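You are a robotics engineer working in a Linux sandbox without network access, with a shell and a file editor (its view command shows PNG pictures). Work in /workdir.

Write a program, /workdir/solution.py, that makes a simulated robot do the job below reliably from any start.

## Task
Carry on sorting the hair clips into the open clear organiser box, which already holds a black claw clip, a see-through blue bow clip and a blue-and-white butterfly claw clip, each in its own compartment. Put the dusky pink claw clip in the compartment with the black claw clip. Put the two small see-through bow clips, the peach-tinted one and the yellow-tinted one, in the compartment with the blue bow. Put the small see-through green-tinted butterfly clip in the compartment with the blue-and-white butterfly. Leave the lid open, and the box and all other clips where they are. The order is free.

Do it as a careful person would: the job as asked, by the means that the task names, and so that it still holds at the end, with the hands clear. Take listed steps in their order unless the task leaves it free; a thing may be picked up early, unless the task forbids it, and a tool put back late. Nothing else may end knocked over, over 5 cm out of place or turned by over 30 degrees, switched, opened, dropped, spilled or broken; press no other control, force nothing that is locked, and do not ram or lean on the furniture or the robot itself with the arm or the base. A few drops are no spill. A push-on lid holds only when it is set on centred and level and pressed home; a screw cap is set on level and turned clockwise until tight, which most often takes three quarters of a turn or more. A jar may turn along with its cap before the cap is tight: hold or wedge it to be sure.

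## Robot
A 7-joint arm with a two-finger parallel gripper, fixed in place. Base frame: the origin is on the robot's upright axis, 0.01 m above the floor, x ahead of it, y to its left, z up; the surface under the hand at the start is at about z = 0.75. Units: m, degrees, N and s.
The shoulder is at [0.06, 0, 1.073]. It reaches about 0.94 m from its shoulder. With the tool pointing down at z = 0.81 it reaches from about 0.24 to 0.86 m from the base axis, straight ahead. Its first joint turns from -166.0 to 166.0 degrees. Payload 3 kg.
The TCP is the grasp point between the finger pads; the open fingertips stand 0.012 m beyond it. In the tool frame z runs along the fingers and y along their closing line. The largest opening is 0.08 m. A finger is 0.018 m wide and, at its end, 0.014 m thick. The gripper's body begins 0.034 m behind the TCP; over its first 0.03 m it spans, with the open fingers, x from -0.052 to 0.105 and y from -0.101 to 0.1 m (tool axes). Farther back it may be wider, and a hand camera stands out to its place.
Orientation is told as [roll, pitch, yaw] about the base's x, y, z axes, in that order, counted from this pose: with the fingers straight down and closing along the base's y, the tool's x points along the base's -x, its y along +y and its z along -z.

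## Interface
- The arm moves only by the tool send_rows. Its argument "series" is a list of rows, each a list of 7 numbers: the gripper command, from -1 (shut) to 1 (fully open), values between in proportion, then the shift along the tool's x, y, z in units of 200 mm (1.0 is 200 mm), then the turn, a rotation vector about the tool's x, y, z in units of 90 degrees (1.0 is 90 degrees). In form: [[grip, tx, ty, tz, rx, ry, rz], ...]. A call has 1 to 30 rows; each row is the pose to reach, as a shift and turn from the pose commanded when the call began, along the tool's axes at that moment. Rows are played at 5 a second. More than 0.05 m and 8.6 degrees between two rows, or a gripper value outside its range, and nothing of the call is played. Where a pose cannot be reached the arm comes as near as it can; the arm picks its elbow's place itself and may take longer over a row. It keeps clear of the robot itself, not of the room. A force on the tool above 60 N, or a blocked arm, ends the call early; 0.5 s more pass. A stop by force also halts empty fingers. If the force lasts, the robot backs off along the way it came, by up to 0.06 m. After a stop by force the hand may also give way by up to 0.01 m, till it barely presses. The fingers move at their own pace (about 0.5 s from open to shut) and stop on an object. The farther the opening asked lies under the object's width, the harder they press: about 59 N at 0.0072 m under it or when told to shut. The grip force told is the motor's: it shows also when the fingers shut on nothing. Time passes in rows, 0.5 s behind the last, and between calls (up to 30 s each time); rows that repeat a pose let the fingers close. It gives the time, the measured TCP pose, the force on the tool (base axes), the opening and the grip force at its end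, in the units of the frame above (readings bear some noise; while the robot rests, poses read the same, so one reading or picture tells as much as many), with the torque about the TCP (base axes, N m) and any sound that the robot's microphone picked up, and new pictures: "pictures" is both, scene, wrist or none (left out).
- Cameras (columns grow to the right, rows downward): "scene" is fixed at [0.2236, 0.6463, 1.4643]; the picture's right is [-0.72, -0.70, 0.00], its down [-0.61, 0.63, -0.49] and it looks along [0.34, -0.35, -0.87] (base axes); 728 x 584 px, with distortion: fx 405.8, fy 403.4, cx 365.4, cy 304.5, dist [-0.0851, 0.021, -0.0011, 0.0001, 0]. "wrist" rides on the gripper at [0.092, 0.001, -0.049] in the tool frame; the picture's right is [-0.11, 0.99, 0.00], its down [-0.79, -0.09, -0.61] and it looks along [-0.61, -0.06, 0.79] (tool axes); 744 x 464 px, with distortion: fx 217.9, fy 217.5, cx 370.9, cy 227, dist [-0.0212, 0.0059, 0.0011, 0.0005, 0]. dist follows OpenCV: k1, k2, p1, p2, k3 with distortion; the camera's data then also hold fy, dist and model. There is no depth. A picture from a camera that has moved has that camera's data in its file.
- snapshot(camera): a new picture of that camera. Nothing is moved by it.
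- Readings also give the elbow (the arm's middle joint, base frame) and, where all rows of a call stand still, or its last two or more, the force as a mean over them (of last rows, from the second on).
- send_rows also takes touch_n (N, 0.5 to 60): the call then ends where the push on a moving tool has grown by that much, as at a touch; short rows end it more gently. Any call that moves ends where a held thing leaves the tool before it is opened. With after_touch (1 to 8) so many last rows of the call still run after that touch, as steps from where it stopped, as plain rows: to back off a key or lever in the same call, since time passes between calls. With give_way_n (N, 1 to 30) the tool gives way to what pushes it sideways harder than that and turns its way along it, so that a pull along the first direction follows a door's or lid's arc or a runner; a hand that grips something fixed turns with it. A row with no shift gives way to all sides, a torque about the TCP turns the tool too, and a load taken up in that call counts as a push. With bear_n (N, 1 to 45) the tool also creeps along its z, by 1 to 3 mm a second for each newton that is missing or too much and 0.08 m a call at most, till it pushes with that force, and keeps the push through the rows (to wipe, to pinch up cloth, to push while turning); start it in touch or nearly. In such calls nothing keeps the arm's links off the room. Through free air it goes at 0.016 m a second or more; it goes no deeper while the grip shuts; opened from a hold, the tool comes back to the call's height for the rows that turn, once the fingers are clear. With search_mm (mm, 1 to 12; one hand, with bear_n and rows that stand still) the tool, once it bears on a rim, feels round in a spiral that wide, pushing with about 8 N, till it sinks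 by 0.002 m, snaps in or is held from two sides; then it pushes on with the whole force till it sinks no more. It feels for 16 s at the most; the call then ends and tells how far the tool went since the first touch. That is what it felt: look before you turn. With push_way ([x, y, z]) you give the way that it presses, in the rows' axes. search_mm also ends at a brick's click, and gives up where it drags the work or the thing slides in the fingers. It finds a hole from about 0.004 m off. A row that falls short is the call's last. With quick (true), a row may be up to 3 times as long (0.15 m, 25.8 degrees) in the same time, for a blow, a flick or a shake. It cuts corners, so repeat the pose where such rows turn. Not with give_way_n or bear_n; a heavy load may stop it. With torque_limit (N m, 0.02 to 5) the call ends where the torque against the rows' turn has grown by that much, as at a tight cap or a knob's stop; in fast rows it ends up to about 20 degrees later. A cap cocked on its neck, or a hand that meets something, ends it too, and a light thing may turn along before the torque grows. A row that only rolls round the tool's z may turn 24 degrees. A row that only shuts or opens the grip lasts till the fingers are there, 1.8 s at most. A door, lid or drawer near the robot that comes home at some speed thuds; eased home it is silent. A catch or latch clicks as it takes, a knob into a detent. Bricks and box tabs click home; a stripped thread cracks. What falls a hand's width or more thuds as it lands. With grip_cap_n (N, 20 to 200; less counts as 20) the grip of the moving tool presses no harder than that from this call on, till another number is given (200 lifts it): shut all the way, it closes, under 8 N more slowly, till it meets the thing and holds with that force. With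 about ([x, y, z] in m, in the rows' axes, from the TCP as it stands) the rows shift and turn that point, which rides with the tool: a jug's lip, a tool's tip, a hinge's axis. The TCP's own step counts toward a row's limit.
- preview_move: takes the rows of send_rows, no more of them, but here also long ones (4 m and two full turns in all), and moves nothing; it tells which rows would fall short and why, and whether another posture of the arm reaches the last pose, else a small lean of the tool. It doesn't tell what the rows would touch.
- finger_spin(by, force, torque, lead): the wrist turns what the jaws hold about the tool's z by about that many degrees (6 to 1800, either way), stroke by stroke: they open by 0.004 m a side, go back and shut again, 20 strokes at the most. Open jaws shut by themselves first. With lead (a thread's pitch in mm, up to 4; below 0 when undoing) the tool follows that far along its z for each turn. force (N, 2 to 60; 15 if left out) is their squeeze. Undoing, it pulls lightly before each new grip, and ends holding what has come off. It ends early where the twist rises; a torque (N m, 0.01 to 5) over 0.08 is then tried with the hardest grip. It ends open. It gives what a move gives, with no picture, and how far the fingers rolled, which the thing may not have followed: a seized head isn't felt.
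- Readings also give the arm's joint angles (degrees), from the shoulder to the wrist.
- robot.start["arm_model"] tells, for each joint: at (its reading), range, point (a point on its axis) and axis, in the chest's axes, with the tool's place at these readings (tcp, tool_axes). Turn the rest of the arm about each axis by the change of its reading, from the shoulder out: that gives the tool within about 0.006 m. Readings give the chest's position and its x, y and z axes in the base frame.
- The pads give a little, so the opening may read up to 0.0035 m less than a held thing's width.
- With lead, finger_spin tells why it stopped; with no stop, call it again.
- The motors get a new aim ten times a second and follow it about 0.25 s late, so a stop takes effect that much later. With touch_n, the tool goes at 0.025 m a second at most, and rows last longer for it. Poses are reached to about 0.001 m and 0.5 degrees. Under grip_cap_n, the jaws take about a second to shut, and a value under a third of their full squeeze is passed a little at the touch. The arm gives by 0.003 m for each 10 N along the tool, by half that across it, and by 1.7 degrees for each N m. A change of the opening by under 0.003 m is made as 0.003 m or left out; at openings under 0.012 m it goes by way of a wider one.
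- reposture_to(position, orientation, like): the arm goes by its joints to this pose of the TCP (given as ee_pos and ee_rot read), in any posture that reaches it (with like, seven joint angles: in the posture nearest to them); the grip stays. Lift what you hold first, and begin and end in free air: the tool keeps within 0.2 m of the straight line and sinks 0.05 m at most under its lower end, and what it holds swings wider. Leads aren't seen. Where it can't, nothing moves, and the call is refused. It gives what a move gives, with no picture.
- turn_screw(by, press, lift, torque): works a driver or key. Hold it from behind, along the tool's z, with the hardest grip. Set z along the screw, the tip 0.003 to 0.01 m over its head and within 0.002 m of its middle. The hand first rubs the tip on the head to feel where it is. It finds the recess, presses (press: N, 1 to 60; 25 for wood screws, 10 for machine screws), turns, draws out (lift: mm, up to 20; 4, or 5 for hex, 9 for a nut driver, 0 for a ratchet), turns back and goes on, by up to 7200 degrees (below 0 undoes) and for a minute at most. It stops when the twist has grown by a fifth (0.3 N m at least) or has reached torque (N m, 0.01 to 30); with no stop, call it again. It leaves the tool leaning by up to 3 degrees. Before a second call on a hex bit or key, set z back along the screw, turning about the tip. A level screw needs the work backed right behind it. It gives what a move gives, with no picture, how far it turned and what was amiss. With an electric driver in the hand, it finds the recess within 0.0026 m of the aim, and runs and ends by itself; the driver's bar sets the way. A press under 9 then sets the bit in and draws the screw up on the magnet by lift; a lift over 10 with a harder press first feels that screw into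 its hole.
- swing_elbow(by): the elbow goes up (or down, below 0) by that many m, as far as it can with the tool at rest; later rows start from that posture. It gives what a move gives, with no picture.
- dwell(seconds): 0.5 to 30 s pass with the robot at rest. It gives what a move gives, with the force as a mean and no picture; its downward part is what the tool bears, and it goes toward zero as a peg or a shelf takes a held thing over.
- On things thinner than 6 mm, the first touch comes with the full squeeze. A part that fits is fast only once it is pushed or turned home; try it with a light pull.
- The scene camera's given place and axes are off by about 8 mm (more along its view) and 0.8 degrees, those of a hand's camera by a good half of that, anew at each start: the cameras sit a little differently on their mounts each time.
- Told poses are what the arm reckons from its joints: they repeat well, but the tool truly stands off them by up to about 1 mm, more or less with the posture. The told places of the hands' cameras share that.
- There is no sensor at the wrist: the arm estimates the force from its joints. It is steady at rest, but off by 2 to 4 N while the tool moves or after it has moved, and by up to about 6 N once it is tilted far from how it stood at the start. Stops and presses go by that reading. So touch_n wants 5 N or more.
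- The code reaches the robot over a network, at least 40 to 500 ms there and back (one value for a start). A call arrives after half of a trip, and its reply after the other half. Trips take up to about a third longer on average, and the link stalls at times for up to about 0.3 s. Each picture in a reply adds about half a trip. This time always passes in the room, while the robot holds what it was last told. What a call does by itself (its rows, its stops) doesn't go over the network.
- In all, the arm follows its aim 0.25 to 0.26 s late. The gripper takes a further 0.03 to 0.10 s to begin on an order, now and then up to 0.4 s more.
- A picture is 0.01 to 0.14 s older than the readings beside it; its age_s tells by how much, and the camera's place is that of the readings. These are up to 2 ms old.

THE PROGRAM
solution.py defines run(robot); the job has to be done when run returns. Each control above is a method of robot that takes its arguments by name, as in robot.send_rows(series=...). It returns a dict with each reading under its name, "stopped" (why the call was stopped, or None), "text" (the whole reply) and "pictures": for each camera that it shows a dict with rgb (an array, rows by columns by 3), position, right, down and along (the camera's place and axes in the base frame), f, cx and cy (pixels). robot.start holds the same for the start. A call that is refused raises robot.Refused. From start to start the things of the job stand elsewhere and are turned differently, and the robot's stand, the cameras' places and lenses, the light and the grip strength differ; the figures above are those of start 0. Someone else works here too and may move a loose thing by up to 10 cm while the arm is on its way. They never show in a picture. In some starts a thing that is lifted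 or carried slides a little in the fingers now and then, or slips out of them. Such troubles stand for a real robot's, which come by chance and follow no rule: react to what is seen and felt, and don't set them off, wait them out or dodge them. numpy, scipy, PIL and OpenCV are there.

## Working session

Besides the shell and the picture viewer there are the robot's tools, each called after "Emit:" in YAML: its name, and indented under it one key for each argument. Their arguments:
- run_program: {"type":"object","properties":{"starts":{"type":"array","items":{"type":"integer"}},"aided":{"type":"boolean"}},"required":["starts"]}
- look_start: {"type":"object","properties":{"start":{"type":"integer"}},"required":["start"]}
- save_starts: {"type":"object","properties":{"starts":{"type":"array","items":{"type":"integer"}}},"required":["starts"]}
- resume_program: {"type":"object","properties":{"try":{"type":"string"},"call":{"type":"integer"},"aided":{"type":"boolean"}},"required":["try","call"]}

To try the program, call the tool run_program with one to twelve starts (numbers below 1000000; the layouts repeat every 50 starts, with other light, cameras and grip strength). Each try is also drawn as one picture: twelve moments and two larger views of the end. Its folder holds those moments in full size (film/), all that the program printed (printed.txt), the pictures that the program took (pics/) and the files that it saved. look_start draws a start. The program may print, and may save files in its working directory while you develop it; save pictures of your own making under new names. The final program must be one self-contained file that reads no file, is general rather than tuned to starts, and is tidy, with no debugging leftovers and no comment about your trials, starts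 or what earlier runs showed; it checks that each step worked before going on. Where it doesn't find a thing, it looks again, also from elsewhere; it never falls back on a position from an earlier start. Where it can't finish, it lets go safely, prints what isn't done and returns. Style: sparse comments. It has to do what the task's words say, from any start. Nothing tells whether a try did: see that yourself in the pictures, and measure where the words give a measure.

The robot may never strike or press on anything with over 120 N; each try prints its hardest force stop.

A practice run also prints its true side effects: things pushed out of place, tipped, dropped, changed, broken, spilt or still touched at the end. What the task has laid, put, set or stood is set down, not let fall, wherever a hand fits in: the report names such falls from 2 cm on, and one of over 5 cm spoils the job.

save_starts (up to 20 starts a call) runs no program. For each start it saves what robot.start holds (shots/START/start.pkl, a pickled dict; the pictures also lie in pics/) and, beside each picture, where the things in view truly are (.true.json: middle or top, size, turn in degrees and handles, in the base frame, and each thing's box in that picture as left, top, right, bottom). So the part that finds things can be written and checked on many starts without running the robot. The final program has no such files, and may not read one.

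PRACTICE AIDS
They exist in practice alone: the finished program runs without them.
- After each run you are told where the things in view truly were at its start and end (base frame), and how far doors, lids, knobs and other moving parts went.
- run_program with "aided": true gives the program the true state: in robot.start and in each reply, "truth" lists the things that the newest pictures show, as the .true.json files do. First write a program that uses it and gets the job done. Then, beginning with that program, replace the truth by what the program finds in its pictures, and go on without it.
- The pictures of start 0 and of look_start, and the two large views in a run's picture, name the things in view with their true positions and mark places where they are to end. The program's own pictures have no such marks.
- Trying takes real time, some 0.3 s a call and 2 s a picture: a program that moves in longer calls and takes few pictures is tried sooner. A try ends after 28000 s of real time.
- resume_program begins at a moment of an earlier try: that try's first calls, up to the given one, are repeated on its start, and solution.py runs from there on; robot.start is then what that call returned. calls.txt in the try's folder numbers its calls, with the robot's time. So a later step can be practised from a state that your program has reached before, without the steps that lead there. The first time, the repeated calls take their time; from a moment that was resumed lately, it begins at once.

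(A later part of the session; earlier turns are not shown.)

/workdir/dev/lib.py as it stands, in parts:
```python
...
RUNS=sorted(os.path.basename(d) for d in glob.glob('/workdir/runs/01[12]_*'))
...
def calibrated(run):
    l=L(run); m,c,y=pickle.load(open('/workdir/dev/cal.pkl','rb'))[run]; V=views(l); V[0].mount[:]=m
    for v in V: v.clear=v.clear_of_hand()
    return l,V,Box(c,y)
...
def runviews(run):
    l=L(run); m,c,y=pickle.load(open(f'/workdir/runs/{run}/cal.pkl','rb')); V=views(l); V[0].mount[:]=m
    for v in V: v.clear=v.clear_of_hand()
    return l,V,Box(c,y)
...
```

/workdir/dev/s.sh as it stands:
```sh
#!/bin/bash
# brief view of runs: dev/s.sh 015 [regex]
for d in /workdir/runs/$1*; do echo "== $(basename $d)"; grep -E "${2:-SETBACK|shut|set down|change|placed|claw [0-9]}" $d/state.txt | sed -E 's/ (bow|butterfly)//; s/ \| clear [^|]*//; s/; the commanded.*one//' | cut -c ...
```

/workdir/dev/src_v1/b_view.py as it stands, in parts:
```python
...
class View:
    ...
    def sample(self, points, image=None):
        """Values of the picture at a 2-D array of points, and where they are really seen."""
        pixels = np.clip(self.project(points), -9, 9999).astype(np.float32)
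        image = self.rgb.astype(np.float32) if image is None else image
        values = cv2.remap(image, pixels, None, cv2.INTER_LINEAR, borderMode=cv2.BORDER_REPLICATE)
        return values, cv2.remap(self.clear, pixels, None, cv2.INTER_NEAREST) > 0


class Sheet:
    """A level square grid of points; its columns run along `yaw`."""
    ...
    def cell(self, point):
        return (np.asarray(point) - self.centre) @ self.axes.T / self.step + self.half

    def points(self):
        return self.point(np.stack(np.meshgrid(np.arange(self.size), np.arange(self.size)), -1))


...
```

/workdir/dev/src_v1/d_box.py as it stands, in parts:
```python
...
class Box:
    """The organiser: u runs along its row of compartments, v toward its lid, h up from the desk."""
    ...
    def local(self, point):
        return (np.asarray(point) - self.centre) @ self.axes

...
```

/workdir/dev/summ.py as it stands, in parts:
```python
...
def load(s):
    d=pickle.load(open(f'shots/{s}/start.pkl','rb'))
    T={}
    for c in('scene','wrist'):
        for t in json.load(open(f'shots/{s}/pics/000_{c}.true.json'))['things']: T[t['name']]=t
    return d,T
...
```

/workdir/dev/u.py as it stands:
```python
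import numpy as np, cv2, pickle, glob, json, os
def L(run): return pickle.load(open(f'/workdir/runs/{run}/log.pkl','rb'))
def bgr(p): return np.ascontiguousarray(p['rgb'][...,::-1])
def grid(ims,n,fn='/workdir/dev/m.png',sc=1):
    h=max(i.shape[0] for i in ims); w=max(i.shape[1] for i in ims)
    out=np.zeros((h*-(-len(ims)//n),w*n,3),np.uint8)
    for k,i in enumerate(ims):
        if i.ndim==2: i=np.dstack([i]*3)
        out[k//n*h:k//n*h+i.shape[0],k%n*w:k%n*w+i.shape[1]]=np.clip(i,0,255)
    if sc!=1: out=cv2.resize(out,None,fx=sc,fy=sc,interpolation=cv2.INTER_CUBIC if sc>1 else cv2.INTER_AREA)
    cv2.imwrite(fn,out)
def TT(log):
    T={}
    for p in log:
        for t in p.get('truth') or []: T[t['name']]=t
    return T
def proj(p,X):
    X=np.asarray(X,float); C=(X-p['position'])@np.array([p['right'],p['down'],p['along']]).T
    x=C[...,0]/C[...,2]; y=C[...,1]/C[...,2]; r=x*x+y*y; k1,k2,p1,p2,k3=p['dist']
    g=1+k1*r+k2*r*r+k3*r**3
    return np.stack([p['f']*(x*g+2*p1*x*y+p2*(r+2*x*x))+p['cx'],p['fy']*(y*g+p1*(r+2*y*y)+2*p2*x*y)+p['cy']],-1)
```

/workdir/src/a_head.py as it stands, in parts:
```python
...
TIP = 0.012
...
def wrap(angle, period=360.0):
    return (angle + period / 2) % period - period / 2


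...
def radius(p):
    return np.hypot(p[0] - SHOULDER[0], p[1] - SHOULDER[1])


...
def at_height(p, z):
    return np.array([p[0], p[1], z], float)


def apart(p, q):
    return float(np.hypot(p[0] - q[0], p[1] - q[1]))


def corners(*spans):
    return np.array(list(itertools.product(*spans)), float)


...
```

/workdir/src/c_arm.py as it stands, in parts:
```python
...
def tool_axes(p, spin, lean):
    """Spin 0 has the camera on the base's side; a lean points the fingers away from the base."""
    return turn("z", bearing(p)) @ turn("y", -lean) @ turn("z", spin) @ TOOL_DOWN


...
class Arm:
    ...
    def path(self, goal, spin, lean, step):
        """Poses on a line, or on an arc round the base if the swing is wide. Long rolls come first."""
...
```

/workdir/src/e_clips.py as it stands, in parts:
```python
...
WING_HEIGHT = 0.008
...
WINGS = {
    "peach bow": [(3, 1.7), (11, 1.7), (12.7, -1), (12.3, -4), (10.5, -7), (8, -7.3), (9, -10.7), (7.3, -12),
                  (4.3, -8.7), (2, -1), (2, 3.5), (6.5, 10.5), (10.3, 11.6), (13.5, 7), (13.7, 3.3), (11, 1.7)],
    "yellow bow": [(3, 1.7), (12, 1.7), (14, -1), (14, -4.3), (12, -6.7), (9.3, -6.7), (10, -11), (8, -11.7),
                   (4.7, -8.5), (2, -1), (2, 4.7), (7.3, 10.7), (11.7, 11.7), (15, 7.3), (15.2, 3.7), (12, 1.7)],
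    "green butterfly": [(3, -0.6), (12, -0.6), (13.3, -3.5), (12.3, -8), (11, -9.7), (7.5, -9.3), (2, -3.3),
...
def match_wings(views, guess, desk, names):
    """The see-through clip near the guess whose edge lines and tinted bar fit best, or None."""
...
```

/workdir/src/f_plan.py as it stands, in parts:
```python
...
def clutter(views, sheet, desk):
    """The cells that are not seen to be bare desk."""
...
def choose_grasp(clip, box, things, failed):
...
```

Emit:
run_program:
  starts: [13,62,60,0,22]
  aided: true

```text
start 13: the program crashed; ended at 438 s after 257 calls; force stops 0; side effects: green butterfly hair clip was let fall 3 cm into its place; picture: runs/015_start13/film.png
truly, at the start (base frame, m): pink claw hair clip middle [0.614, 0.496, 0.774], turned -18.0 degrees; organiser box first compartment top [0.73, 0.409, 0.771], turned -77.0 degrees; peach bow hair clip middle [0.525, 0.404, 0.774], turned 2.0 degrees; organiser box third compartment top [0.747, 0.336, 0.771], turned -77.0 degrees; green butterfly hair clip middle [0.618, 0.627, 0.774], turned 116.0 degrees; organiser box fifth compartment top [0.764, 0.263, 0.771], turned -77.0 degrees; yellow bow hair clip middle [0.62, 0.711, 0.774], turned -125.0 degrees; cream spotted bow hair clip middle [0.522, 0.237, 0.777], turned 5.0 degrees; silver bow hair clip middle [0.513, 0.207, 0.775], turned -34.0 degrees; pink bear hair clip middle [0.545, 0.271, 0.776], turned -82.0 degrees; cream spotted bow hair clip jaw middle [0.518, 0.238, 0.77], turned to -0.0 degrees (shut 0.0, open 24.0); long pale pink hair clip middle [0.567, 0.254, 0.774], turned 8.0 degrees; black flat hair clip jaw middle [0.589, 0.306, 0.779], turned to -0.0 degrees (shut 0.0, open 26.0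); blue star hair clip middle [0.58, 0.282, 0.775], turned -93.0 degrees; black flat hair clip middle [0.594, 0.299, 0.776], turned -33.0 degrees; lilac flower hair clip middle [0.596, 0.256, 0.781], turned 18.0 degrees
truly, at the end (base frame, m): pink claw hair clip middle [0.723, 0.406, 0.777], turned 12.0 degrees; organiser box first compartment top [0.73, 0.409, 0.771], turned -77.0 degrees; peach bow hair clip middle [0.736, 0.333, 0.776], turned 91.0 degrees; organiser box third compartment top [0.747, 0.336, 0.771], turned -77.0 degrees; green butterfly hair clip middle [0.738, 0.259, 0.776], turned -158.0 degrees; organiser box fifth compartment top [0.764, 0.263, 0.771], turned -77.0 degrees; yellow bow hair clip middle [0.455, 0.612, 0.776], turned 143.0 degrees; pink claw hair clip jaw middle [0.722, 0.408, 0.791], turned to -0.0 degrees (shut 0.0, open 52.0); black claw hair clip jaw middle [0.756, 0.415, 0.785], turned to -0.0 degrees (shut 0.0, open 52.0); black claw hair clip middle [0.754, 0.415, 0.776], turned -75.0 degrees; peach bow hair clip jaw middle [0.737, 0.333, 0.781], turned to -0.0 degrees (shut 0.0, open 24.0); blue bow hair clip middle [0.765, 0.341, 0.779], turned -80.0 degrees; blue bow hair clip jaw middle [0.766, 0.341, 0.773], turned to -0.0 degrees (shut 0.0, open 24.0); clear organiser box middle [0.748, 0.317, 0.795], turned -77.0 degrees; yellow box handle middle [0.829, 0.336, 0.799], turned to 0.3 degrees (shut 0.0, open 90.0); organiser box lid middle [0.853, 0.341, 0.799], turned to 194.0 degrees (shut 0.0, open 194.0)
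truly, parts that move: cream spotted bow hair clip jaw turns from 0 (shut) to 24 (open) degrees: -0 at the start, -0 to -0 on the way, -0 at the end; black flat hair clip jaw turns from 0 (shut) to 26 (open) degrees: -0 at the start, -0 to -0 on the way, -0 at the end; pink claw hair clip jaw turns from 0 (shut) to 52 (open) degrees: -0 at the start, -0 to -0 on the way, -0 at the end; clear shell hair clip jaw turns from 0 (shut) to 24 (open) degrees: -0 at the start, -0 to -0 on the way, -0 at the end; pink bear hair clip jaw turns from 0 (shut) to 24 (open) degrees: -0 at the start, -0 to -0 on the way, -0 at the end; blue star hair clip jaw turns from 0 (shut) to 24 (open) degrees: -0 at the start, -0 to -0 on the way, -0 at the end; pink plush hair clip jaw turns from 0 (shut) to 24 (open) degrees: -0 at the start, -0 to -0 on the way, -0 at the end; pink flat hair clip jaw turns from 0 (shut) to 26 (open) degrees: -0 at the start, -0 to -0 on the way, -0 at the end
Trying again: stopped in row 8: the held thing left the tool; the commanded pose is now the measured one
Trying again: stopped in row 4: the held thing left the tool; the commanded pose is now the measured one
Trying again: stopped in row 8: the held thing left the tool; the commanded pose is now the measured one
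Trying again: the fingers met something on the way down
Traceback (most recent call last):
  File "solution.py", line 1056, in run
    try: _run(_Proxy(robot))
         ~~~~^^^^^^^^^^^^^^^
  File "solution.py", line 1009, in run
    job.do()
    ~~~~~~^^
  File "solution.py", line 1001, in do
    leads = self.follow(leads[0]) + leads[1:]
            ~~~~~~~~~~~^^^^^^^^^^
  File "solution.py", line 970, in follow
    return self.fetch(clip, views)
           ~~~~~~~~~~^^^^^^^^^^^^^
  File "solution.py", line 956, in fetch
    self.put_in(clip.name)
    ~~~~~~~~~~~^^^^^^^^^^^
  File "solution.py", line 940, in put_in
    arrived = floor_change(before, arm.look(), self.box, middle, end) > 1.0
              ~~~~~~~~~~~~^^^^^^^^^^^^^^^^^^^^^^^^^^^^^^^^^^^^^^^^^^^
  File "solution.py", line 654, in floor_change
    most = [change[free_end & (np.abs(u - place) < 0.008)].max() for place in middle + PITCH * np.array([0, -1, 1])]
            ~~~~~~~~~~~~~~~~~~~~~~~~~~~~~~~~~~~~~~~~~~~~~~~~~~^^
ValueError: zero-size array to reduction operation maximum which has no identity

start 62: the program crashed; ended at 462 s after 246 calls; force stops 0; side effects: clip stars tipped; clip stars was pushed out of place; picture: runs/015_start62/film.png
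truly, at the start (base frame, m): pink claw hair clip middle [0.672, 0.34, 0.757], turned -16.0 degrees; organiser box first compartment top [0.772, 0.239, 0.754], turned -93.0 degrees; peach bow hair clip middle [0.581, 0.409, 0.757], turned 19.0 degrees; organiser box third compartment top [0.768, 0.164, 0.754], turned -93.0 degrees; green butterfly hair clip middle [0.692, 0.471, 0.757], turned -93.0 degrees; organiser box fifth compartment top [0.765, 0.089, 0.754], turned -93.0 degrees; yellow bow hair clip middle [0.59, 0.351, 0.757], turned 168.0 degrees; white plush rabbit middle [0.58, -0.041, 0.767]; pink plush hair clip jaw middle [0.671, -0.03, 0.784], turned to -0.0 degrees (shut 0.0, open 24.0); pink flat hair clip jaw middle [0.588, 0.047, 0.762], turned to -0.0 degrees (shut 0.0, open 26.0); pink flat hair clip middle [0.582, 0.043, 0.757], turned -151.0 degrees; blue flat hair clip jaw middle [0.592, 0.039, 0.756], turned to -0.0 degrees (shut 0.0, open 26.0); pink plush hair clip middle [0.675, -0.029, 0.78], turned 0.0 degrees; blue flat hair clip middle [0.587, 0.033, 0.752], turned -129.0 degrees; silver bow hair clip middle [0.551, 0.1, 0.758], turned -19.0 degrees; pink plush middle [0.679, -0.019, 0.764]
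truly, at the end (base frame, m): pink claw hair clip middle [0.763, 0.237, 0.766], turned -3.0 degrees; organiser box first compartment top [0.772, 0.239, 0.754], turned -93.0 degrees; peach bow hair clip middle [0.649, 0.177, 0.76], turned 22.0 degrees; organiser box third compartment top [0.768, 0.164, 0.754], turned -93.0 degrees; green butterfly hair clip middle [0.755, 0.09, 0.76], turned -108.0 degrees; yellow bow hair clip middle [0.757, 0.164, 0.762], turned 88.0 degrees; pink claw hair clip jaw middle [0.757, 0.241, 0.777], turned to -0.0 degrees (shut 0.0, open 52.0); black claw hair clip jaw middle [0.795, 0.238, 0.768], turned to -0.0 degrees (shut 0.0, open 52.0); black claw hair clip middle [0.792, 0.238, 0.759], turned -95.0 degrees; blue bow hair clip middle [0.786, 0.164, 0.767], turned -98.0 degrees; blue bow hair clip jaw middle [0.788, 0.167, 0.762], turned to -0.0 degrees (shut 0.0, open 24.0); yellow bow hair clip jaw middle [0.76, 0.164, 0.756], turned to -0.0 degrees (shut 0.0, open 24.0); clear organiser box middle [0.764, 0.145, 0.778], turned -93.0 degrees; yellow box handle middle [0.847, 0.141, 0.782], turned to 0.4 degrees (shut 0.0, open 90.0); frosted flat hair clip jaw middle [0.66, 0.177, 0.756], turned to -0.0 degrees (shut 0.0, open 26.0); frosted flat hair clip middle [0.662, 0.169, 0.752], turned -79.0 degrees
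truly, parts that move: pink plush hair clip jaw turns from 0 (shut) to 24 (open) degrees: -0 at the start, -0 to -0 on the way, -0 at the end; pink flat hair clip jaw turns from 0 (shut) to 26 (open) degrees: -0 at the start, -0 to -0 on the way, -0 at the end; blue flat hair clip jaw turns from 0 (shut) to 26 (open) degrees: -0 at the start, -0 to -0 on the way, -0 at the end; pink basket left handle turns from 0 (shut) to 100 (open) degrees: -0 at the start, -0 to -0 on the way, -0 at the end; blue butterfly claw hair clip jaw turns from 0 (shut) to 52 (open) degrees: -0 at the start, -0 to -0 on the way, -0 at the end; stapler arm turns from 0 (shut) to 9 (open) degrees: -0 at the start, -0 to -0 on the way, -0 at the end; pink claw hair clip jaw turns from 0 (shut) to 52 (open) degrees: -0 at the start, -0 to -0 on the way, -0 at the end; black flat hair clip jaw turns from 0 (shut) to 26 (open) degrees: -0 at the start, -0 to -0 on the way, -0 at the end
Trying again: stopped in row 12: the held thing left the tool; the commanded pose is now the measured one
Trying again: stopped in row 13: the held thing left the tool; the commanded pose is now the measured one
Trying again: stopped in row 8: the held thing left the tool; the commanded pose is now the measured one
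Trying again: stopped in row 6: the held thing left the tool; the commanded pose is now the measured one
Trying again: the clip does not show in its compartment
Traceback (most recent call last):
  File "solution.py", line 1056, in run
    try: _run(_Proxy(robot))
         ~~~~^^^^^^^^^^^^^^^
  File "solution.py", line 1009, in run
    job.do()
    ~~~~~~^^
  File "solution.py", line 1001, in do
    leads = self.follow(leads[0]) + leads[1:]
            ~~~~~~~~~~~^^^^^^^^^^
  File "solution.py", line 970, in follow
    return self.fetch(clip, views)
           ~~~~~~~~~~^^^^^^^^^^^^^
  File "solution.py", line 956, in fetch
    self.put_in(clip.name)
    ~~~~~~~~~~~^^^^^^^^^^^
  File "solution.py", line 940, in put_in
    arrived = floor_change(before, arm.look(), self.box, middle, end) > 1.0
              ~~~~~~~~~~~~^^^^^^^^^^^^^^^^^^^^^^^^^^^^^^^^^^^^^^^^^^^
  File "solution.py", line 654, in floor_change
    most = [change[free_end & (np.abs(u - place) < 0.008)].max() for place in middle + PITCH * np.array([0, -1, 1])]
            ~~~~~~~~~~~~~~~~~~~~~~~~~~~~~~~~~~~~~~~~~~~~~~~~~~^^
ValueError: zero-size array to reduction operation maximum which has no identity

start 60: the program crashed; ended at 290 s after 155 calls; force stops 0; side effects: green butterfly hair clip was let fall 4 cm into its place; picture: runs/015_start60/film.png
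truly, at the start (base frame, m): pink claw hair clip middle [0.659, 0.388, 0.764], turned -21.0 degrees; organiser box first compartment top [0.734, 0.274, 0.761], turned -82.0 degrees; peach bow hair clip middle [0.556, 0.377, 0.765], turned 114.0 degrees; organiser box third compartment top [0.745, 0.2, 0.761], turned -82.0 degrees; green butterfly hair clip middle [0.576, 0.557, 0.765], turned 37.0 degrees; organiser box fifth compartment top [0.756, 0.126, 0.761], turned -82.0 degrees; yellow bow hair clip middle [0.487, 0.436, 0.765], turned -61.0 degrees; clear shell hair clip middle [0.631, 0.505, 0.765], turned -96.0 degrees; pink claw hair clip jaw middle [0.66, 0.391, 0.778], turned to -0.0 degrees (shut 0.0, open 52.0); pink bear hair clip middle [0.552, 0.187, 0.766], turned -90.0 degrees; cream spotted bow hair clip middle [0.525, 0.156, 0.767], turned -2.0 degrees; black flat hair clip jaw middle [0.6, 0.215, 0.769], turned to -0.0 degrees (shut 0.0, open 26.0)
truly, at the end (base frame, m): pink claw hair clip middle [0.723, 0.271, 0.767], turned 2.0 degrees; organiser box first compartment top [0.734, 0.274, 0.761], turned -82.0 degrees; peach bow hair clip middle [0.718, 0.195, 0.768], turned 77.0 degrees; organiser box third compartment top [0.745, 0.2, 0.761], turned -82.0 degrees; green butterfly hair clip middle [0.74, 0.122, 0.767], turned 84.0 degrees; organiser box fifth compartment top [0.756, 0.126, 0.761], turned -82.0 degrees; yellow bow hair clip middle [0.738, 0.199, 0.767], turned -86.0 degrees; pink claw hair clip jaw middle [0.722, 0.274, 0.781], turned to -0.0 degrees (shut 0.0, open 52.0); black claw hair clip jaw middle [0.757, 0.278, 0.775], turned to -0.0 degrees (shut 0.0, open 52.0); black claw hair clip middle [0.755, 0.278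, 0.767], turned -84.0 degrees; blue bow hair clip middle [0.763, 0.204, 0.774], turned -90.0 degrees; blue bow hair clip jaw middle [0.765, 0.207, 0.768], turned to -0.0 degrees (shut 0.0, open 24.0); yellow bow hair clip jaw middle [0.742, 0.199, 0.764], turned to -0.0 degrees (shut 0.0, open 24.0); clear organiser box middle [0.744, 0.181, 0.786], turned -82.0 degrees; yellow box handle middle [0.827, 0.193, 0.789], turned to 0.3 degrees (shut 0.0, open 90.0); frosted flat hair clip jaw middle [0.639, 0.179, 0.764], turned to -0.0 degrees (shut 0.0, open 26.0)
truly, parts that move: pink claw hair clip jaw turns from 0 (shut) to 52 (open) degrees: -0 at the start, -0 to -0 on the way, -0 at the end; black flat hair clip jaw turns from 0 (shut) to 26 (open) degrees: -0 at the start, -0 to -0 on the way, -0 at the end; blue star hair clip jaw turns from 0 (shut) to 24 (open) degrees: -0 at the start, -0 to -0 on the way, -0 at the end; frosted flat hair clip jaw turns from 0 (shut) to 26 (open) degrees: -0 at the start, -0 to -0 on the way, -0 at the end; blue butterfly claw hair clip jaw turns from 0 (shut) to 52 (open) degrees: -0 at the start, -0 to -0 on the way, -0 at the end; yellow box handle turns from 0 (shut) to 90 (open) degrees: 0.3 at the start, 0.3 to 0.3 on the way, 0.3 at the end; organiser box lid turns from 0 (shut) to 194 (open) degrees: 194 at the start, 194 to 194 on the way, 194 at the end; black claw hair clip jaw turns from 0 (shut) to 52 (open) degrees: -0 at the start, -0 to -0 on the way, -0 at the end
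Trying again: the fingers shut on nothing
Traceback (most recent call last):
  File "solution.py", line 1056, in run
    try: _run(_Proxy(robot))
         ~~~~^^^^^^^^^^^^^^^
  File "solution.py", line 1009, in run
    job.do()
    ~~~~~~^^
  File "solution.py", line 1001, in do
    leads = self.follow(leads[0]) + leads[1:]
            ~~~~~~~~~~~^^^^^^^^^^
  File "solution.py", line 970, in follow
    return self.fetch(clip, views)
           ~~~~~~~~~~^^^^^^^^^^^^^
  File "solution.py", line 956, in fetch
    self.put_in(clip.name)
    ~~~~~~~~~~~^^^^^^^^^^^
  File "solution.py", line 940, in put_in
    arrived = floor_change(before, arm.look(), self.box, middle, end) > 1.0
              ~~~~~~~~~~~~^^^^^^^^^^^^^^^^^^^^^^^^^^^^^^^^^^^^^^^^^^^
  File "solution.py", line 654, in floor_change
    most = [change[free_end & (np.abs(u - place) < 0.008)].max() for place in middle + PITCH * np.array([0, -1, 1])]
            ~~~~~~~~~~~~~~~~~~~~~~~~~~~~~~~~~~~~~~~~~~~~~~~~~~^^
ValueError: zero-size array to reduction operation maximum which has no identity

start 0: the program ran to its end; ended at 1373 s after 867 calls; force stops 0; side effects: clip stars was pushed out of place; flat clear was pushed out of place; box was pushed out of place; flat black was pushed out of place; picture: runs/015_start0/film.png
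truly, at the start (base frame, m): pink claw hair clip middle [0.647, 0.412, 0.756], turned -25.0 degrees; organiser box first compartment top [0.749, 0.305, 0.753], turned -88.0 degrees; peach bow hair clip middle [0.755, 0.561, 0.757], turned -103.0 degrees; organiser box third compartment top [0.752, 0.23, 0.753], turned -88.0 degrees; green butterfly hair clip middle [0.531, 0.542, 0.757], turned -171.0 degrees; organiser box fifth compartment top [0.755, 0.155, 0.753], turned -88.0 degrees; yellow bow hair clip middle [0.715, 0.615, 0.757], turned 143.0 degrees; clear shell hair clip middle [0.601, 0.497, 0.757], turned -66.0 degrees; pink claw hair clip jaw middle [0.648, 0.415, 0.77], turned to -0.0 degrees (shut 0.0, open 52.0)
truly, at the end (base frame, m): pink claw hair clip middle [0.644, 0.413, 0.757], turned -25.0 degrees; organiser box first compartment top [0.555, 0.284, 0.753], turned -34.0 degrees; peach bow hair clip middle [0.614, 0.234, 0.759], turned -49.0 degrees; organiser box third compartment top [0.617, 0.242, 0.753], turned -34.0 degrees; green butterfly hair clip middle [0.67, 0.185, 0.76], turned 103.0 degrees; organiser box fifth compartment top [0.679, 0.2, 0.753], turned -34.0 degrees; yellow bow hair clip middle [0.605, 0.221, 0.761], turned 136.0 degrees; yellow box handle middle [0.678, 0.299, 0.784], turned to 0.4 degrees (shut 0.0, open 90.0); organiser box lid middle [0.692, 0.319, 0.787], turned to 188.1 degrees (shut 0.0, open 194.0); blue butterfly claw hair clip jaw middle [0.688, 0.212, 0.777], turned to -0.0 degrees (shut 0.0, open 52.0); clear organiser box middle [0.63, 0.229, 0.778], turned -34.0 degrees; blue bow hair clip middle [0.626, 0.259, 0.766], turned -43.0 degrees; blue butterfly claw hair clip middle [0.688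, 0.211, 0.763], turned -54.0 degrees; yellow bow hair clip jaw middle [0.607, 0.223, 0.756], turned to -0.0 degrees (shut 0.0, open 24.0); organiser box latch middle [0.729, 0.374, 0.781], turned to 70.1 degrees (shut 0.0, open 100.0); black claw hair clip jaw middle [0.573, 0.306, 0.768], turned to -0.0 degrees (shut 0.0, open 52.0)
truly, parts that move: pink claw hair clip jaw turns from 0 (shut) to 52 (open) degrees: -0 at the start, -0 to -0 on the way, -0 at the end; black flat hair clip jaw turns from 0 (shut) to 26 (open) degrees: -0 at the start, -0 to -0 on the way, -0 at the end; pink bear hair clip jaw turns from 0 (shut) to 24 (open) degrees: -0 at the start, -0 to -0 on the way, -0 at the end; blue star hair clip jaw turns from 0 (shut) to 24 (open) degrees: -0 at the start, -0 to -0 on the way, -0 at the end; frosted flat hair clip jaw turns from 0 (shut) to 26 (open) degrees: -0 at the start, -0 to -0 on the way, -0 at the end; lilac flower hair clip jaw turns from 0 (shut) to 24 (open) degrees: -0 at the start, -0 to -0 on the way, -0 at the end; blue butterfly claw hair clip jaw turns from 0 (shut) to 52 (open) degrees: -0 at the start, -0 to -0 on the way, -0 at the end; yellow box handle turns from 0 (shut) to 90 (open) degrees: 0.3 at the start, 0.3 to 0.4 on the way, 0.4 at the end
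Trying again: the clip does not show in its compartment
Not done: the yellow bow clip was not seen to end in its compartment.
Not done: the pink claw clip was not seen to end in its compartment.

start 22: the program crashed; ended at 492 s after 281 calls; force stops 0; side effects: none; picture: runs/015_start22/film.png
truly, at the start (base frame, m): pink claw hair clip middle [0.76, -0.196, 0.761], turned -71.0 degrees; organiser box first compartment top [0.781, -0.337, 0.758], turned -139.0 degrees; peach bow hair clip middle [0.698, -0.148, 0.762], turned -143.0 degrees; organiser box third compartment top [0.724, -0.386, 0.758], turned -139.0 degrees; green butterfly hair clip middle [0.949, -0.101, 0.762], turned -49.0 degrees; organiser box fifth compartment top [0.667, -0.435, 0.758], turned -139.0 degrees; yellow bow hair clip middle [0.603, -0.149, 0.762], turned 32.0 degrees; cream spotted bow hair clip middle [0.502, -0.278, 0.764], turned -42.0 degrees; silver bow hair clip middle [0.456, -0.314, 0.762], turned -45.0 degrees; pink bear hair clip middle [0.543, -0.272, 0.763], turned -131.0 degrees; long pale pink hair clip middle [0.545, -0.301, 0.761], turned -41.0 degrees; blue star hair clip middle [0.574, -0.292, 0.762], turned -142.0 degrees; black flat hair clip jaw middle [0.594, -0.286, 0.77], turned to -0.0 degrees (shut 0.0, open 26.0); lilac flower hair clip middle [0.566, -0.321, 0.768], turned -30.0 degrees; blue star hair clip jaw middle [0.573, -0.29, 0.757], turned to -0.0 degrees (shut 0.0, open 24.0); black flat hair clip middle [0.594, -0.293, 0.765], turned -82.0 degrees
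truly, at the end (base frame, m): pink claw hair clip middle [0.772, -0.327, 0.764], turned -53.0 degrees; organiser box first compartment top [0.782, -0.336, 0.758], turned -139.0 degrees; peach bow hair clip middle [0.726, -0.378, 0.775], turned 107.0 degrees; organiser box third compartment top [0.725, -0.385, 0.758], turned -139.0 degrees; green butterfly hair clip middle [0.658, -0.416, 0.766], turned 159.0 degrees; organiser box fifth compartment top [0.668, -0.434, 0.758], turned -139.0 degrees; yellow bow hair clip middle [0.718, -0.378, 0.765], turned 30.0 degrees; pink claw hair clip jaw middle [0.774, -0.325, 0.778], turned to -0.0 degrees (shut 0.0, open 52.0); black claw hair clip jaw middle [0.797, -0.353, 0.773], turned to -0.0 degrees (shut 0.0, open 52.0); black claw hair clip middle [0.796, -0.352, 0.764], turned -141.0 degrees; peach bow hair clip jaw middle [0.729, -0.377, 0.771], turned to -0.0 degrees (shut 0.0, open 24.0); blue bow hair clip middle [0.739, -0.398, 0.771], turned -148.0 degrees; blue bow hair clip jaw middle [0.742, -0.398, 0.765], turned to -0.0 degrees (shut 0.0, open 24.0); clear organiser box middle [0.709, -0.395, 0.783], turned -139.0 degrees; yellow box handle middle [0.763, -0.458, 0.786], turned to 0.4 degrees (shut 0.0, open 90.0); organiser box lid middle [0.779, -0.476, 0.787], turned to 194.0 degrees (shut 0.0, open 194.0)
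truly, parts that move: black flat hair clip jaw turns from 0 (shut) to 26 (open) degrees: -0 at the start, -0 to -0 on the way, -0 at the end; blue star hair clip jaw turns from 0 (shut) to 24 (open) degrees: -0 at the start, -0 to -0 on the way, -0 at the end; frosted flat hair clip jaw turns from 0 (shut) to 26 (open) degrees: -0 at the start, -0 to -0 on the way, -0 at the end; pink flat hair clip jaw turns from 0 (shut) to 26 (open) degrees: -0 at the start, -0 to -0 on the way, -0 at the end; blue butterfly claw hair clip jaw turns from 0 (shut) to 52 (open) degrees: -0 at the start, -0 to -0 on the way, -0 at the end; yellow box handle turns from 0 (shut) to 90 (open) degrees: 0.3 at the start, 0.3 to 0.4 on the way, 0.4 at the end; organiser box lid turns from 0 (shut) to 194 (open) degrees: 194 at the start, 194 to 194 on the way, 194 at the end; black claw hair clip jaw turns from 0 (shut) to 52 (open) degrees: -0 at the start, -0 to -0 on the way, -0 at the end
Trying again: the fingers shut on nothing
Trying again: the clip does not show in its compartment
Trying again: stopped in row 4: the held thing left the tool; the commanded pose is now the measured one
Trying again: stopped in row 8: the held thing left the tool; the commanded pose is now the measured one
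Traceback (most recent call last):
  File "solution.py", line 1056, in run
    try: _run(_Proxy(robot))
         ~~~~^^^^^^^^^^^^^^^
  File "solution.py", line 1009, in run
    job.do()
    ~~~~~~^^
  File "solution.py", line 1001, in do
    leads = self.follow(leads[0]) + leads[1:]
            ~~~~~~~~~~~^^^^^^^^^^
  File "solution.py", line 970, in follow
    return self.fetch(clip, views)
           ~~~~~~~~~~^^^^^^^^^^^^^
  File "solution.py", line 956, in fetch
    self.put_in(clip.name)
    ~~~~~~~~~~~^^^^^^^^^^^
  File "solution.py", line 940, in put_in
    arrived = floor_change(before, arm.look(), self.box, middle, end) > 1.0
              ~~~~~~~~~~~~^^^^^^^^^^^^^^^^^^^^^^^^^^^^^^^^^^^^^^^^^^^
  File "solution.py", line 654, in floor_change
    most = [change[free_end & (np.abs(u - place) < 0.008)].max() for place in middle + PITCH * np.array([0, -1, 1])]
            ~~~~~~~~~~~~~~~~~~~~~~~~~~~~~~~~~~~~~~~~~~~~~~~~~~^^
ValueError: zero-size array to reduction operation maximum which has no identity
```

```bash
cd /workdir
dev/s.sh 015 'SETBACK|shut|set down|change|placed' | sed -E 's/stopped in row/r/; s/the held thing left the tool/LEFT/; s/ \| blue [^|]* t([0-9]+)/ bt\1/' | cut -c1-100
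```

```text
== 015_start0
  68 p15 shut peach 0.0305 0.0324 | inhand [-4. -1.  8.] y38 t0
  75 p16 set down [-0.0879 -0.0740 0.0098] 0.0305 None
  99 p18 shut peach 0.024 0.0236 | inhand [-1. -0.  6.] y0 t0
 116 p22 change [0.1353 0.0529 0.0887]
 116 p22 placed peach True| blue  -20 19 11 y-2 t0 | peach -19 -6 10 y-8 t0
 142 p25 shut yellow 0.0313 0.0354 | inhand [-1. -1. 11.] y9 t0
 150 p26 set down [-0.1037 -0.0565 0.0094] 0.0313 None
 175 p28 shut yellow 0.0235 0.0234 | inhand [-0.  0.  7.] y0 t0
 192 p32 change [0.2356 0.2432 0.0446]
 192 p32 placed yellow False| blue  -21 18 11 y-2 t1 | yello -21 -28 11 y172 t44
 193 p33 SETBACK the clip does not show in its compartment [-0.0195 -0.0102 0.0844]
 247 p45 shut green 0.0205 0.0199 | inhand [-1. -0.  6.] y-0 t0
 262 p49 change [0.1535 0.0657 0.0277]
 262 p49 placed green True| blue  -20 17 13 y-2 t16 | green 54 -16 10 y135 t9
== 015_start13
  53 p13 shut peach 0.024 0.0236 | inhand [1. 0. 7.] y0 t0
  57 p14 SETBACK r 8: LEFT [-0.0404 -0.1263 0.0512]
  91 p20 shut peach 0.0239 0.0236 | inhand [0. 0. 8.] y0 t177
 105 p24 change [0.1701 0.0246 0.0249]
 105 p24 placed peach True| blue  -20 19 11 y-3 t0 | peach -18 -11 8 y168 t177
 146 p31 shut green 0.031 0.0344 | inhand [-3. -0.  9.] y-22 t1
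 154 p32 set down [-0.0701 -0.1175 0.0007] 0.031 None
 178 p34 shut yellow 0.0147 0.0234 | inhand [ 0.  2. 12.] y-21 t48
 186 p35 set down [-0.0776 -0.0798 0.0093] 0.0147 None
 209 p37 shut yellow 0.0234 0.0234 | inhand [-0. -1.  7.] y0 t0
 211 p38 SETBACK r 4: LEFT [-0.3480 -0.1366 0.0493]
 244 p44 shut green 0.0204 0.0199 | inhand [1. 0. 7.] y0 t0
 248 p45 SETBACK r 8: LEFT [-0.0205 -0.1212 0.0491]
 334 p67 SETBACK the fingers met something on the way down [-0.0615 -0.0905 0.0255]
 361 p71 shut green 0.0306 0.0344 | inhand [ 0. -0.  8.] y12 t177
 370 p72 set down [-0.1078 0.1037 0.0040] 0.0284 r 19: the force on the tool changed by as much as w
 391 p74 shut green 0.0205 0.0199 | inhand [2. 0. 8.] y0 t177
 403 p78 change [0.1417 0.0581 0.0327]
 403 p78 placed green True| blue  -20 18 11 y-3 t1 | green 54 -26 8 y-81 t177
 423 p83 shut pink claw 0.0357 0.03667 | inhand [ 1. -1. 20.] y-4 t104
== 015_start22
  50 p12 shut peach 0 0.0236 | inhand [-92. -13.   6.] y-1 t0
  50 p13 SETBACK the fingers shut on nothing [-0.1532 -0.1981 0.0122]
  83 p19 shut yellow 0.0235 0.0234 | inhand [0. 2. 8.] y-2 t0
  98 p23 change [0.2071 0.1758 0.2401]
  98 p23 placed yellow False| blue  -23 18 15 y-4 t28 | yello -21 -8 9 y165 t0
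 100 p24 SETBACK the clip does not show in its compartment [-0.0192 -0.0045 0.0860]
 122 p26 shut peach 0.0286 0.0284 | inhand [-2. -1.  7.] y-1 t2
 137 p30 change [0.2030 0.1048 0.0736]
 137 p30 placed peach True| blue  -23 18 15 y-8 t27 | peach -26 -5 20 y-113 t46
 191 p41 shut green 0.0308 0.0344 | inhand [-5. -1.  9.] y-42 t0
 192 p42 SETBACK r 4: LEFT [-0.3727 -0.0722 0.0522]
 348 p78 shut green 0.0305 0.0344 | inhand [-4. -1. 11.] y9 t177
 355 p79 set down [-0.0985 0.0584 0.0096] 0.0305 None
 379 p81 shut green 0.0204 0.0199 | inhand [ 0. -1.  8.] y0 t177
 382 p82 SETBACK r 8: LEFT [-0.1053 -0.1368 0.0495]
 403 p84 shut green 0.0308 0.0344 | inhand [0. 1. 7.] y-44 t177
 411 p85 set down [-0.0500 0.0601 0.0032] 0.0269 r 19: the force on the tool changed by as much as w
 433 p87 shut green 0.0204 0.0199 | inhand [-0.  1.  8.] y-0 t177
 443 p89 lowered green [0.0008 -0.0127 0.0499] 0.0202 r 9: the force on the tool changed by as much 
 447 p90 lowered green [0.0033 -0.0129 0.0509] 0.0202 r 8: the force on the tool changed by as much 
 455 p93 change [0.1688 0.0998 0.0788]
 455 p93 placed green True| blue  -24 20 15 y-8 t27 | green 50 -19 10 y-61 t48
 476 p98 shut pink claw 0.0356 0.03518 | inhand [ 1.  0. 20.] y-7 t104
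== 015_start60
  72 p15 shut peach 0 0.0236 | inhand [23. 91.  6.] y0 t0
  72 p16 SETBACK the fingers shut on nothing [-0.2203 -0.1634 0.0129]
 117 p24 shut yellow 0.0235 0.0234 | inhand [1. 0. 7.] y-0 t0
 138 p28 change [0.2031 0.1004 0.1065]
 138 p28 placed yellow True| blue  -19 18 10 y-2 t0 | yello -18 -7 8 y-3 t36
 162 p31 shut peach 0.0239 0.0236 | inhand [1. 1. 6.] y0 t0
 179 p35 change [0.1777 0.0588 0.0499]
 179 p35 placed peach True| blue  -19 18 10 y-2 t1 | peach -17 -28 9 y159 t0
 228 p44 shut green 0.0205 0.0199 | inhand [-0. -1.  6.] y0 t0
 246 p48 change [0.1716 0.0528 0.0506]
 246 p48 placed green True| blue  -20 17 13 y-3 t20 | green 59 -17 8 y166 t41
 271 p53 shut pink claw 0.0357 0.03495 | inhand [ 3. -0. 21.] y-5 t104
== 015_start62
  71 p14 shut peach 0.024 0.0236 | inhand [-1.  0.  6.] y0 t0
  76 p15 SETBACK r 12: LEFT; the commanded pose is now the measured on [-0.0556 -0.1240 0.0504]
 115 p21 shut yellow 0.0235 0.0234 | inhand [1. 1. 6.] y-0 t0
 132 p25 change [0.1723 0.0425 0.0843]
 132 p25 placed yellow True| blue  -19 19 12 y-2 t0 | yello -17 -10 12 y-179 t44
 162 p30 shut green 0.0206 0.0199 | inhand [-0. -1.  6.] y-0 t0
 169 p31 SETBACK r 13: LEFT; the commanded pose is now the measured on [0.0121 -0.1107 0.0515]
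 287 p57 shut peach 0.0236 0.0324 | inhand [ 2. -0. 13.] y16 t177
 295 p58 set down [-0.0356 0.1287 0.0008] 0.0236 None
 319 p60 shut peach 0.024 0.0236 | inhand [1. 0. 8.] y0 t177
 324 p61 SETBACK r 8: LEFT [-0.0189 -0.1096 0.0494]
 346 p63 shut green 0.0304 0.0344 | inhand [ 3. -0.  9.] y11 t167
 350 p64 SETBACK r 6: LEFT [-0.0922 -0.1403 0.0506]
 386 p70 shut green 0.0204 0.0199 | inhand [-0.  0.  8.] y0 t0
 402 p74 change [0.1369 0.1622 0.0755]
 402 p74 placed green False| blue  -18 18 12 y-2 t1 | green 57 -10 10 y-15 t41
 403 p75 SETBACK the clip does not show in its compartment [0.0566 -0.0131 0.0852]
 445 p85 shut pink claw 0.0357 0.037 | inhand [ 3. -1. 19.] y-4 t104
```

```bash
cd /workdir/dev && cat > t26.py <<'E'
from lib import *
l=L('015_start0'); last=None
for k,p in enumerate(l):
    t={t['name']:t for t in p['truth'] or []}.get('clear organiser box')
    if t and (last is None or apart(t['centre'],last)>.004): print(k,p['tag'],t['centre'],t['yaw'],'tcp',np.round(p['p'],3),round(radius(p['p']),3),'z',np.round(p['R'][:,2],2),'prev',np.round(l[k-1]['p'],3)); last=t['centre']
E
python3 t26.py | head -8
```

```text
2 measure_box [0.75, 0.211, 0.778] -88.0 tcp [0.769 0.172 0.901] 0.73 z [-0. -0. -1.] prev [0.639 0.22  0.999]
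50 inspect [0.765, 0.252, 0.778] -92.0 tcp [0.853 0.374 0.838] 0.877 z [ 0.38  0.17 -0.91] prev [0.741 0.154 0.826]
51 inspect [0.748, 0.284, 0.778] -89.0 tcp [0.852 0.373 0.833] 0.875 z [ 0.38  0.18 -0.91] prev [0.853 0.374 0.838]
53 inspect [0.63, 0.229, 0.778] -34.0 tcp [0.225 0.288 0.835] 0.331 z [-0.  0. -1.] prev [0.224 0.285 0.835]
```

```bash
cd /workdir
cd dev && cat > t27.py <<'E'
from lib import *
import re
for run in sys.argv[1:]:
    l=L(run); m,c,y=pickle.load(open(f'/workdir/runs/{run}/cal.pkl','rb')); b=Box(c,y); last={}; print(run)
    for k,p in enumerate(l):
        for t in p['truth'] or []:
            n=t['name']
            if not n.endswith('clip') or 'peek' in p['tag'] or p['tag']=='put_in': continue
            if n in last:
                o=last[n]; q=b.local(t['centre'])
                if (apart(t['centre'],o['centre'])>.006 or abs(wrap(t['yaw']-o['yaw']))>12) and q[1]<-.05:
                    print('  p%d'%k,n[:9],np.round(b.local(o['centre'])[:2]*1e3),'->',np.round(q*1e3),'dy',wrap(t['yaw']-o['yaw']),'t',t['tilt'])
            last[n]=t
E
python3 t27.py 015_start13 015_start62 015_start22; python3 - <<'E'
import sys; sys.path.insert(0,'.')
from lib import *
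D=collections.defaultdict(list)
for run in RUNS:
    l,V,b=calibrated(run)
    for n,t in TT(l).items():
        if 'centre' in t and 'size' in t and 'jaw' not in n:
            q=b.local(t['centre']); D[n].append([*q[:2],q[2]+t['size'][2]/2,max(t['size'][:2])/2])
for n,a in D.items():
    a=np.array(a)
    if (np.hypot(a[:,0],a[:,1])-a[:,3]).min()<.75 and (a[:,2].max()>.05 or n.endswith('clip') and a[:,1].max()<-.06 and a[:,0].min()>-.1): print(n[:22],'u %.2f..%.2f v %.2f..%.2f top %.3f r %.3f'%(a[:,0].min(),a[:,0].max(),a[:,1].min(),a[:,1].max(),a[:,2].max(),a[:,3].max()))
E
```

```text
015_start13
  p14 peach bow [-135. -201.] -> [-177. -179.    5.] dy 131.0 t 177
  p32 green but [-331.  -61.] -> [-232. -154.    6.] dy -2.0 t 0
  p35 yellow bo [-413.  -40.] -> [-349. -136.    6.] dy -2.0 t 0
  p38 yellow bo [-349. -136.] -> [-353. -223.    8.] dy -90.0 t 44
  p45 green but [-232. -154.] -> [-61. -90.   5.] dy -180.0 t 177
  p72 green but [-61. -90.] -> [-187. -175.    5.] dy 12.0 t 177
015_start62
  p15 peach bow [-253. -198.] -> [  10. -139.    6.] dy 114.0 t 178
  p15 lilac flo [  23. -155.] -> [  31. -155.    8.] dy 0.0 t 8
  p31 green but [-321.  -91.] -> [-29. -93.   6.] dy 10.0 t 165
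  p58 peach bow [  10. -139.] -> [-116. -181.    5.] dy 12.0 t 177
  p58 blue star [  -4. -172.] -> [  -3. -170.    7.] dy 15.0 t 40
  p61 peach bow [-116. -181.] -> [ -25. -119.   10.] dy -122.0 t 45
  p64 green but [-29. -93.] -> [-121. -187.    7.] dy 63.0 t 0
015_start22
  p13 peach bow [-152. -198.] -> [-242. -177.    6.] dy -2.0 t 0
  p79 green but [-350.  -49.] -> [-307. -172.    4.] dy -8.0 t 177
  p82 green but [-307. -172.] -> [-111. -101.    4.] dy -108.0 t 177
  p85 green but [-111. -101.] -> [-112. -179.    4.] dy 4.0 t 177
pink bear hair clip u -0.04..0.05 v -0.21..-0.18 top 0.015 r 0.014
black flat hair clip u -0.06..0.02 v -0.16..-0.11 top 0.012 r 0.032
blue star hair clip u -0.04..0.03 v -0.18..-0.14 top 0.013 r 0.018
pink flat hair clip u 0.05..0.13 v -0.21..-0.11 top 0.008 r 0.032
lilac flower hair clip u -0.01..0.06 v -0.17..-0.13 top 0.020 r 0.015
blue flat hair clip u 0.06..0.14 v -0.21..-0.10 top 0.003 r 0.032
cotton bud tub lid u 0.48..0.59 v -0.21..-0.04 top 0.092 r 0.043
blue gift box lid u 0.52..0.65 v -0.34..-0.07 top 0.053 r 0.069
cotton bud tub u 0.48..0.59 v -0.21..-0.04 top 0.088 r 0.040
red sweet tin lid u 0.51..0.54 v -0.10..0.08 top 0.096 r 0.046
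brown gift box u 0.52..0.65 v -0.34..-0.07 top 0.050 r 0.065
red sweet tin u 0.52..0.54 v -0.10..0.05 top 0.092 r 0.043
pink plastic card u 0.51..0.51 v 0.01..0.01 top 0.088 r 0.027
clear organiser box u -0.00..0.00 v -0.00..-0.00 top 0.056 r 0.115
frosted flat hair clip u -0.08..0.07 v -0.13..-0.10 top 0.003 r 0.032
silver bow hair clip u -0.03..0.14 v -0.26..-0.17 top 0.014 r 0.025
cream spotted bow hair u -0.02..0.08 v -0.24..-0.20 top 0.016 r 0.037
long pale pink hair cl u -0.02..0.06 v -0.19..-0.16 top 0.012 r 0.035
tumbler u -0.76..-0.60 v -0.39..0.02 top 0.099 r 0.043
water bottle u -0.85..-0.72 v -0.31..0.10 top 0.214 r 0.032
panda phone stand u -0.70..-0.56 v 0.02..0.37 top 0.090 r 0.045
dark sunglasses u 0.29..0.32 v 0.03..0.11 top 0.069 r 0.067
white plush rabbit hai u 0.17..0.22 v -0.22..-0.13 top 0.008 r 0.022
black glasses u 0.34..0.34 v 0.05..0.05 top 0.093 r 0.075
```

```bash
cd /workdir/dev && cat > t28.py <<'E'
from lib import *
import lib
ims=[]
for run,k in [('015_start62',55),('015_start62',61),('015_start13',65),('015_start22',82)]:
    l,V,b=runviews(run); vs=V[k:k+2]; z=b.centre[2]
    c=match_wings(vs,vs[0].tcp,z,WINGS)
    sheet=Sheet(at_height(c.middle,z+WING_HEIGHT),.2,.002); taken=clutter(vs,sheet,z)
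    g=choose_grasp(c,b,sheet.points()[taken],[])
    s=Sheet(sheet.centre,.06,.0003); M=cv2.resize(np.uint8(taken[70:131,70:131]),(s.size,s.size),interpolation=cv2.INTER_NEAREST)
    for v in vs:
        im=np.ascontiguousarray(v.sample(s.points())[0][...,::-1]*1.3)
        cv2.drawContours(im,cv2.findContours(M,cv2.RETR_LIST,1)[0],-1,(0,255,255),1)
        for side in(-1,1):
            P=g.tcp+corners((-.009,.009),side*(g.opening/2+np.array([0,.015])),[TIP])@tool_axes(g.tcp,g.spin,g.lean).T
            cv2.polylines(im,[cv2.convexHull(np.int32(s.cell(P)))],True,(0,0,255),1)
        ims.append(im)
grid(ims,4)
E
python3 t28.py | cut -c1-200
```

```text
match [0.65444351 0.13899841 0.83551753] [(0.6158817410469055, 'pea', 'fl'), (0.48039719462394714, 'pea', 'up'), (0.4614882171154022, 'pea', 'ti')]
grasp [(390, 13, np.float64(0.0), np.float64(0.0384), False), (391, -2, np.float64(0.0), np.float64(0.0384), False)]
match [0.65744469 0.17034741 0.83489103] [(0.4228401780128479, 'pea', 'fl'), (0.4160465598106384, 'pea', 'up'), (0.41252797842025757, 'gre', 'fl')]
grasp [(291, -19, np.float64(0.0), np.float64(0.0404), False), (315, -19, np.float64(0.0), np.float64(0.0484), False)]
match [0.65240563 0.3552078  0.85363797] [(0.5492908954620361, 'gre', 'fl'), (0.4556173086166382, 'gre', 'ti'), (0.4283882975578308, 'gre', 'up')]
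grasp [(111, -22, np.float64(0.0), np.float64(0.0484), False), (131, -22, np.float64(0.0), np.float64(0.0404), False)]
match [ 0.70160806 -0.22650564  0.84141947] [(0.7479718327522278, 'gre', 'fl'), (0.4414918124675751, 'gre', 'up'), (0.3977496922016144, 'gre', 'ti')]
grasp [(111, -52, np.float64(0.0), np.float64(0.0484), False), (111, -67, np.float64(0.0), np.float64(0.0484), False)]
```

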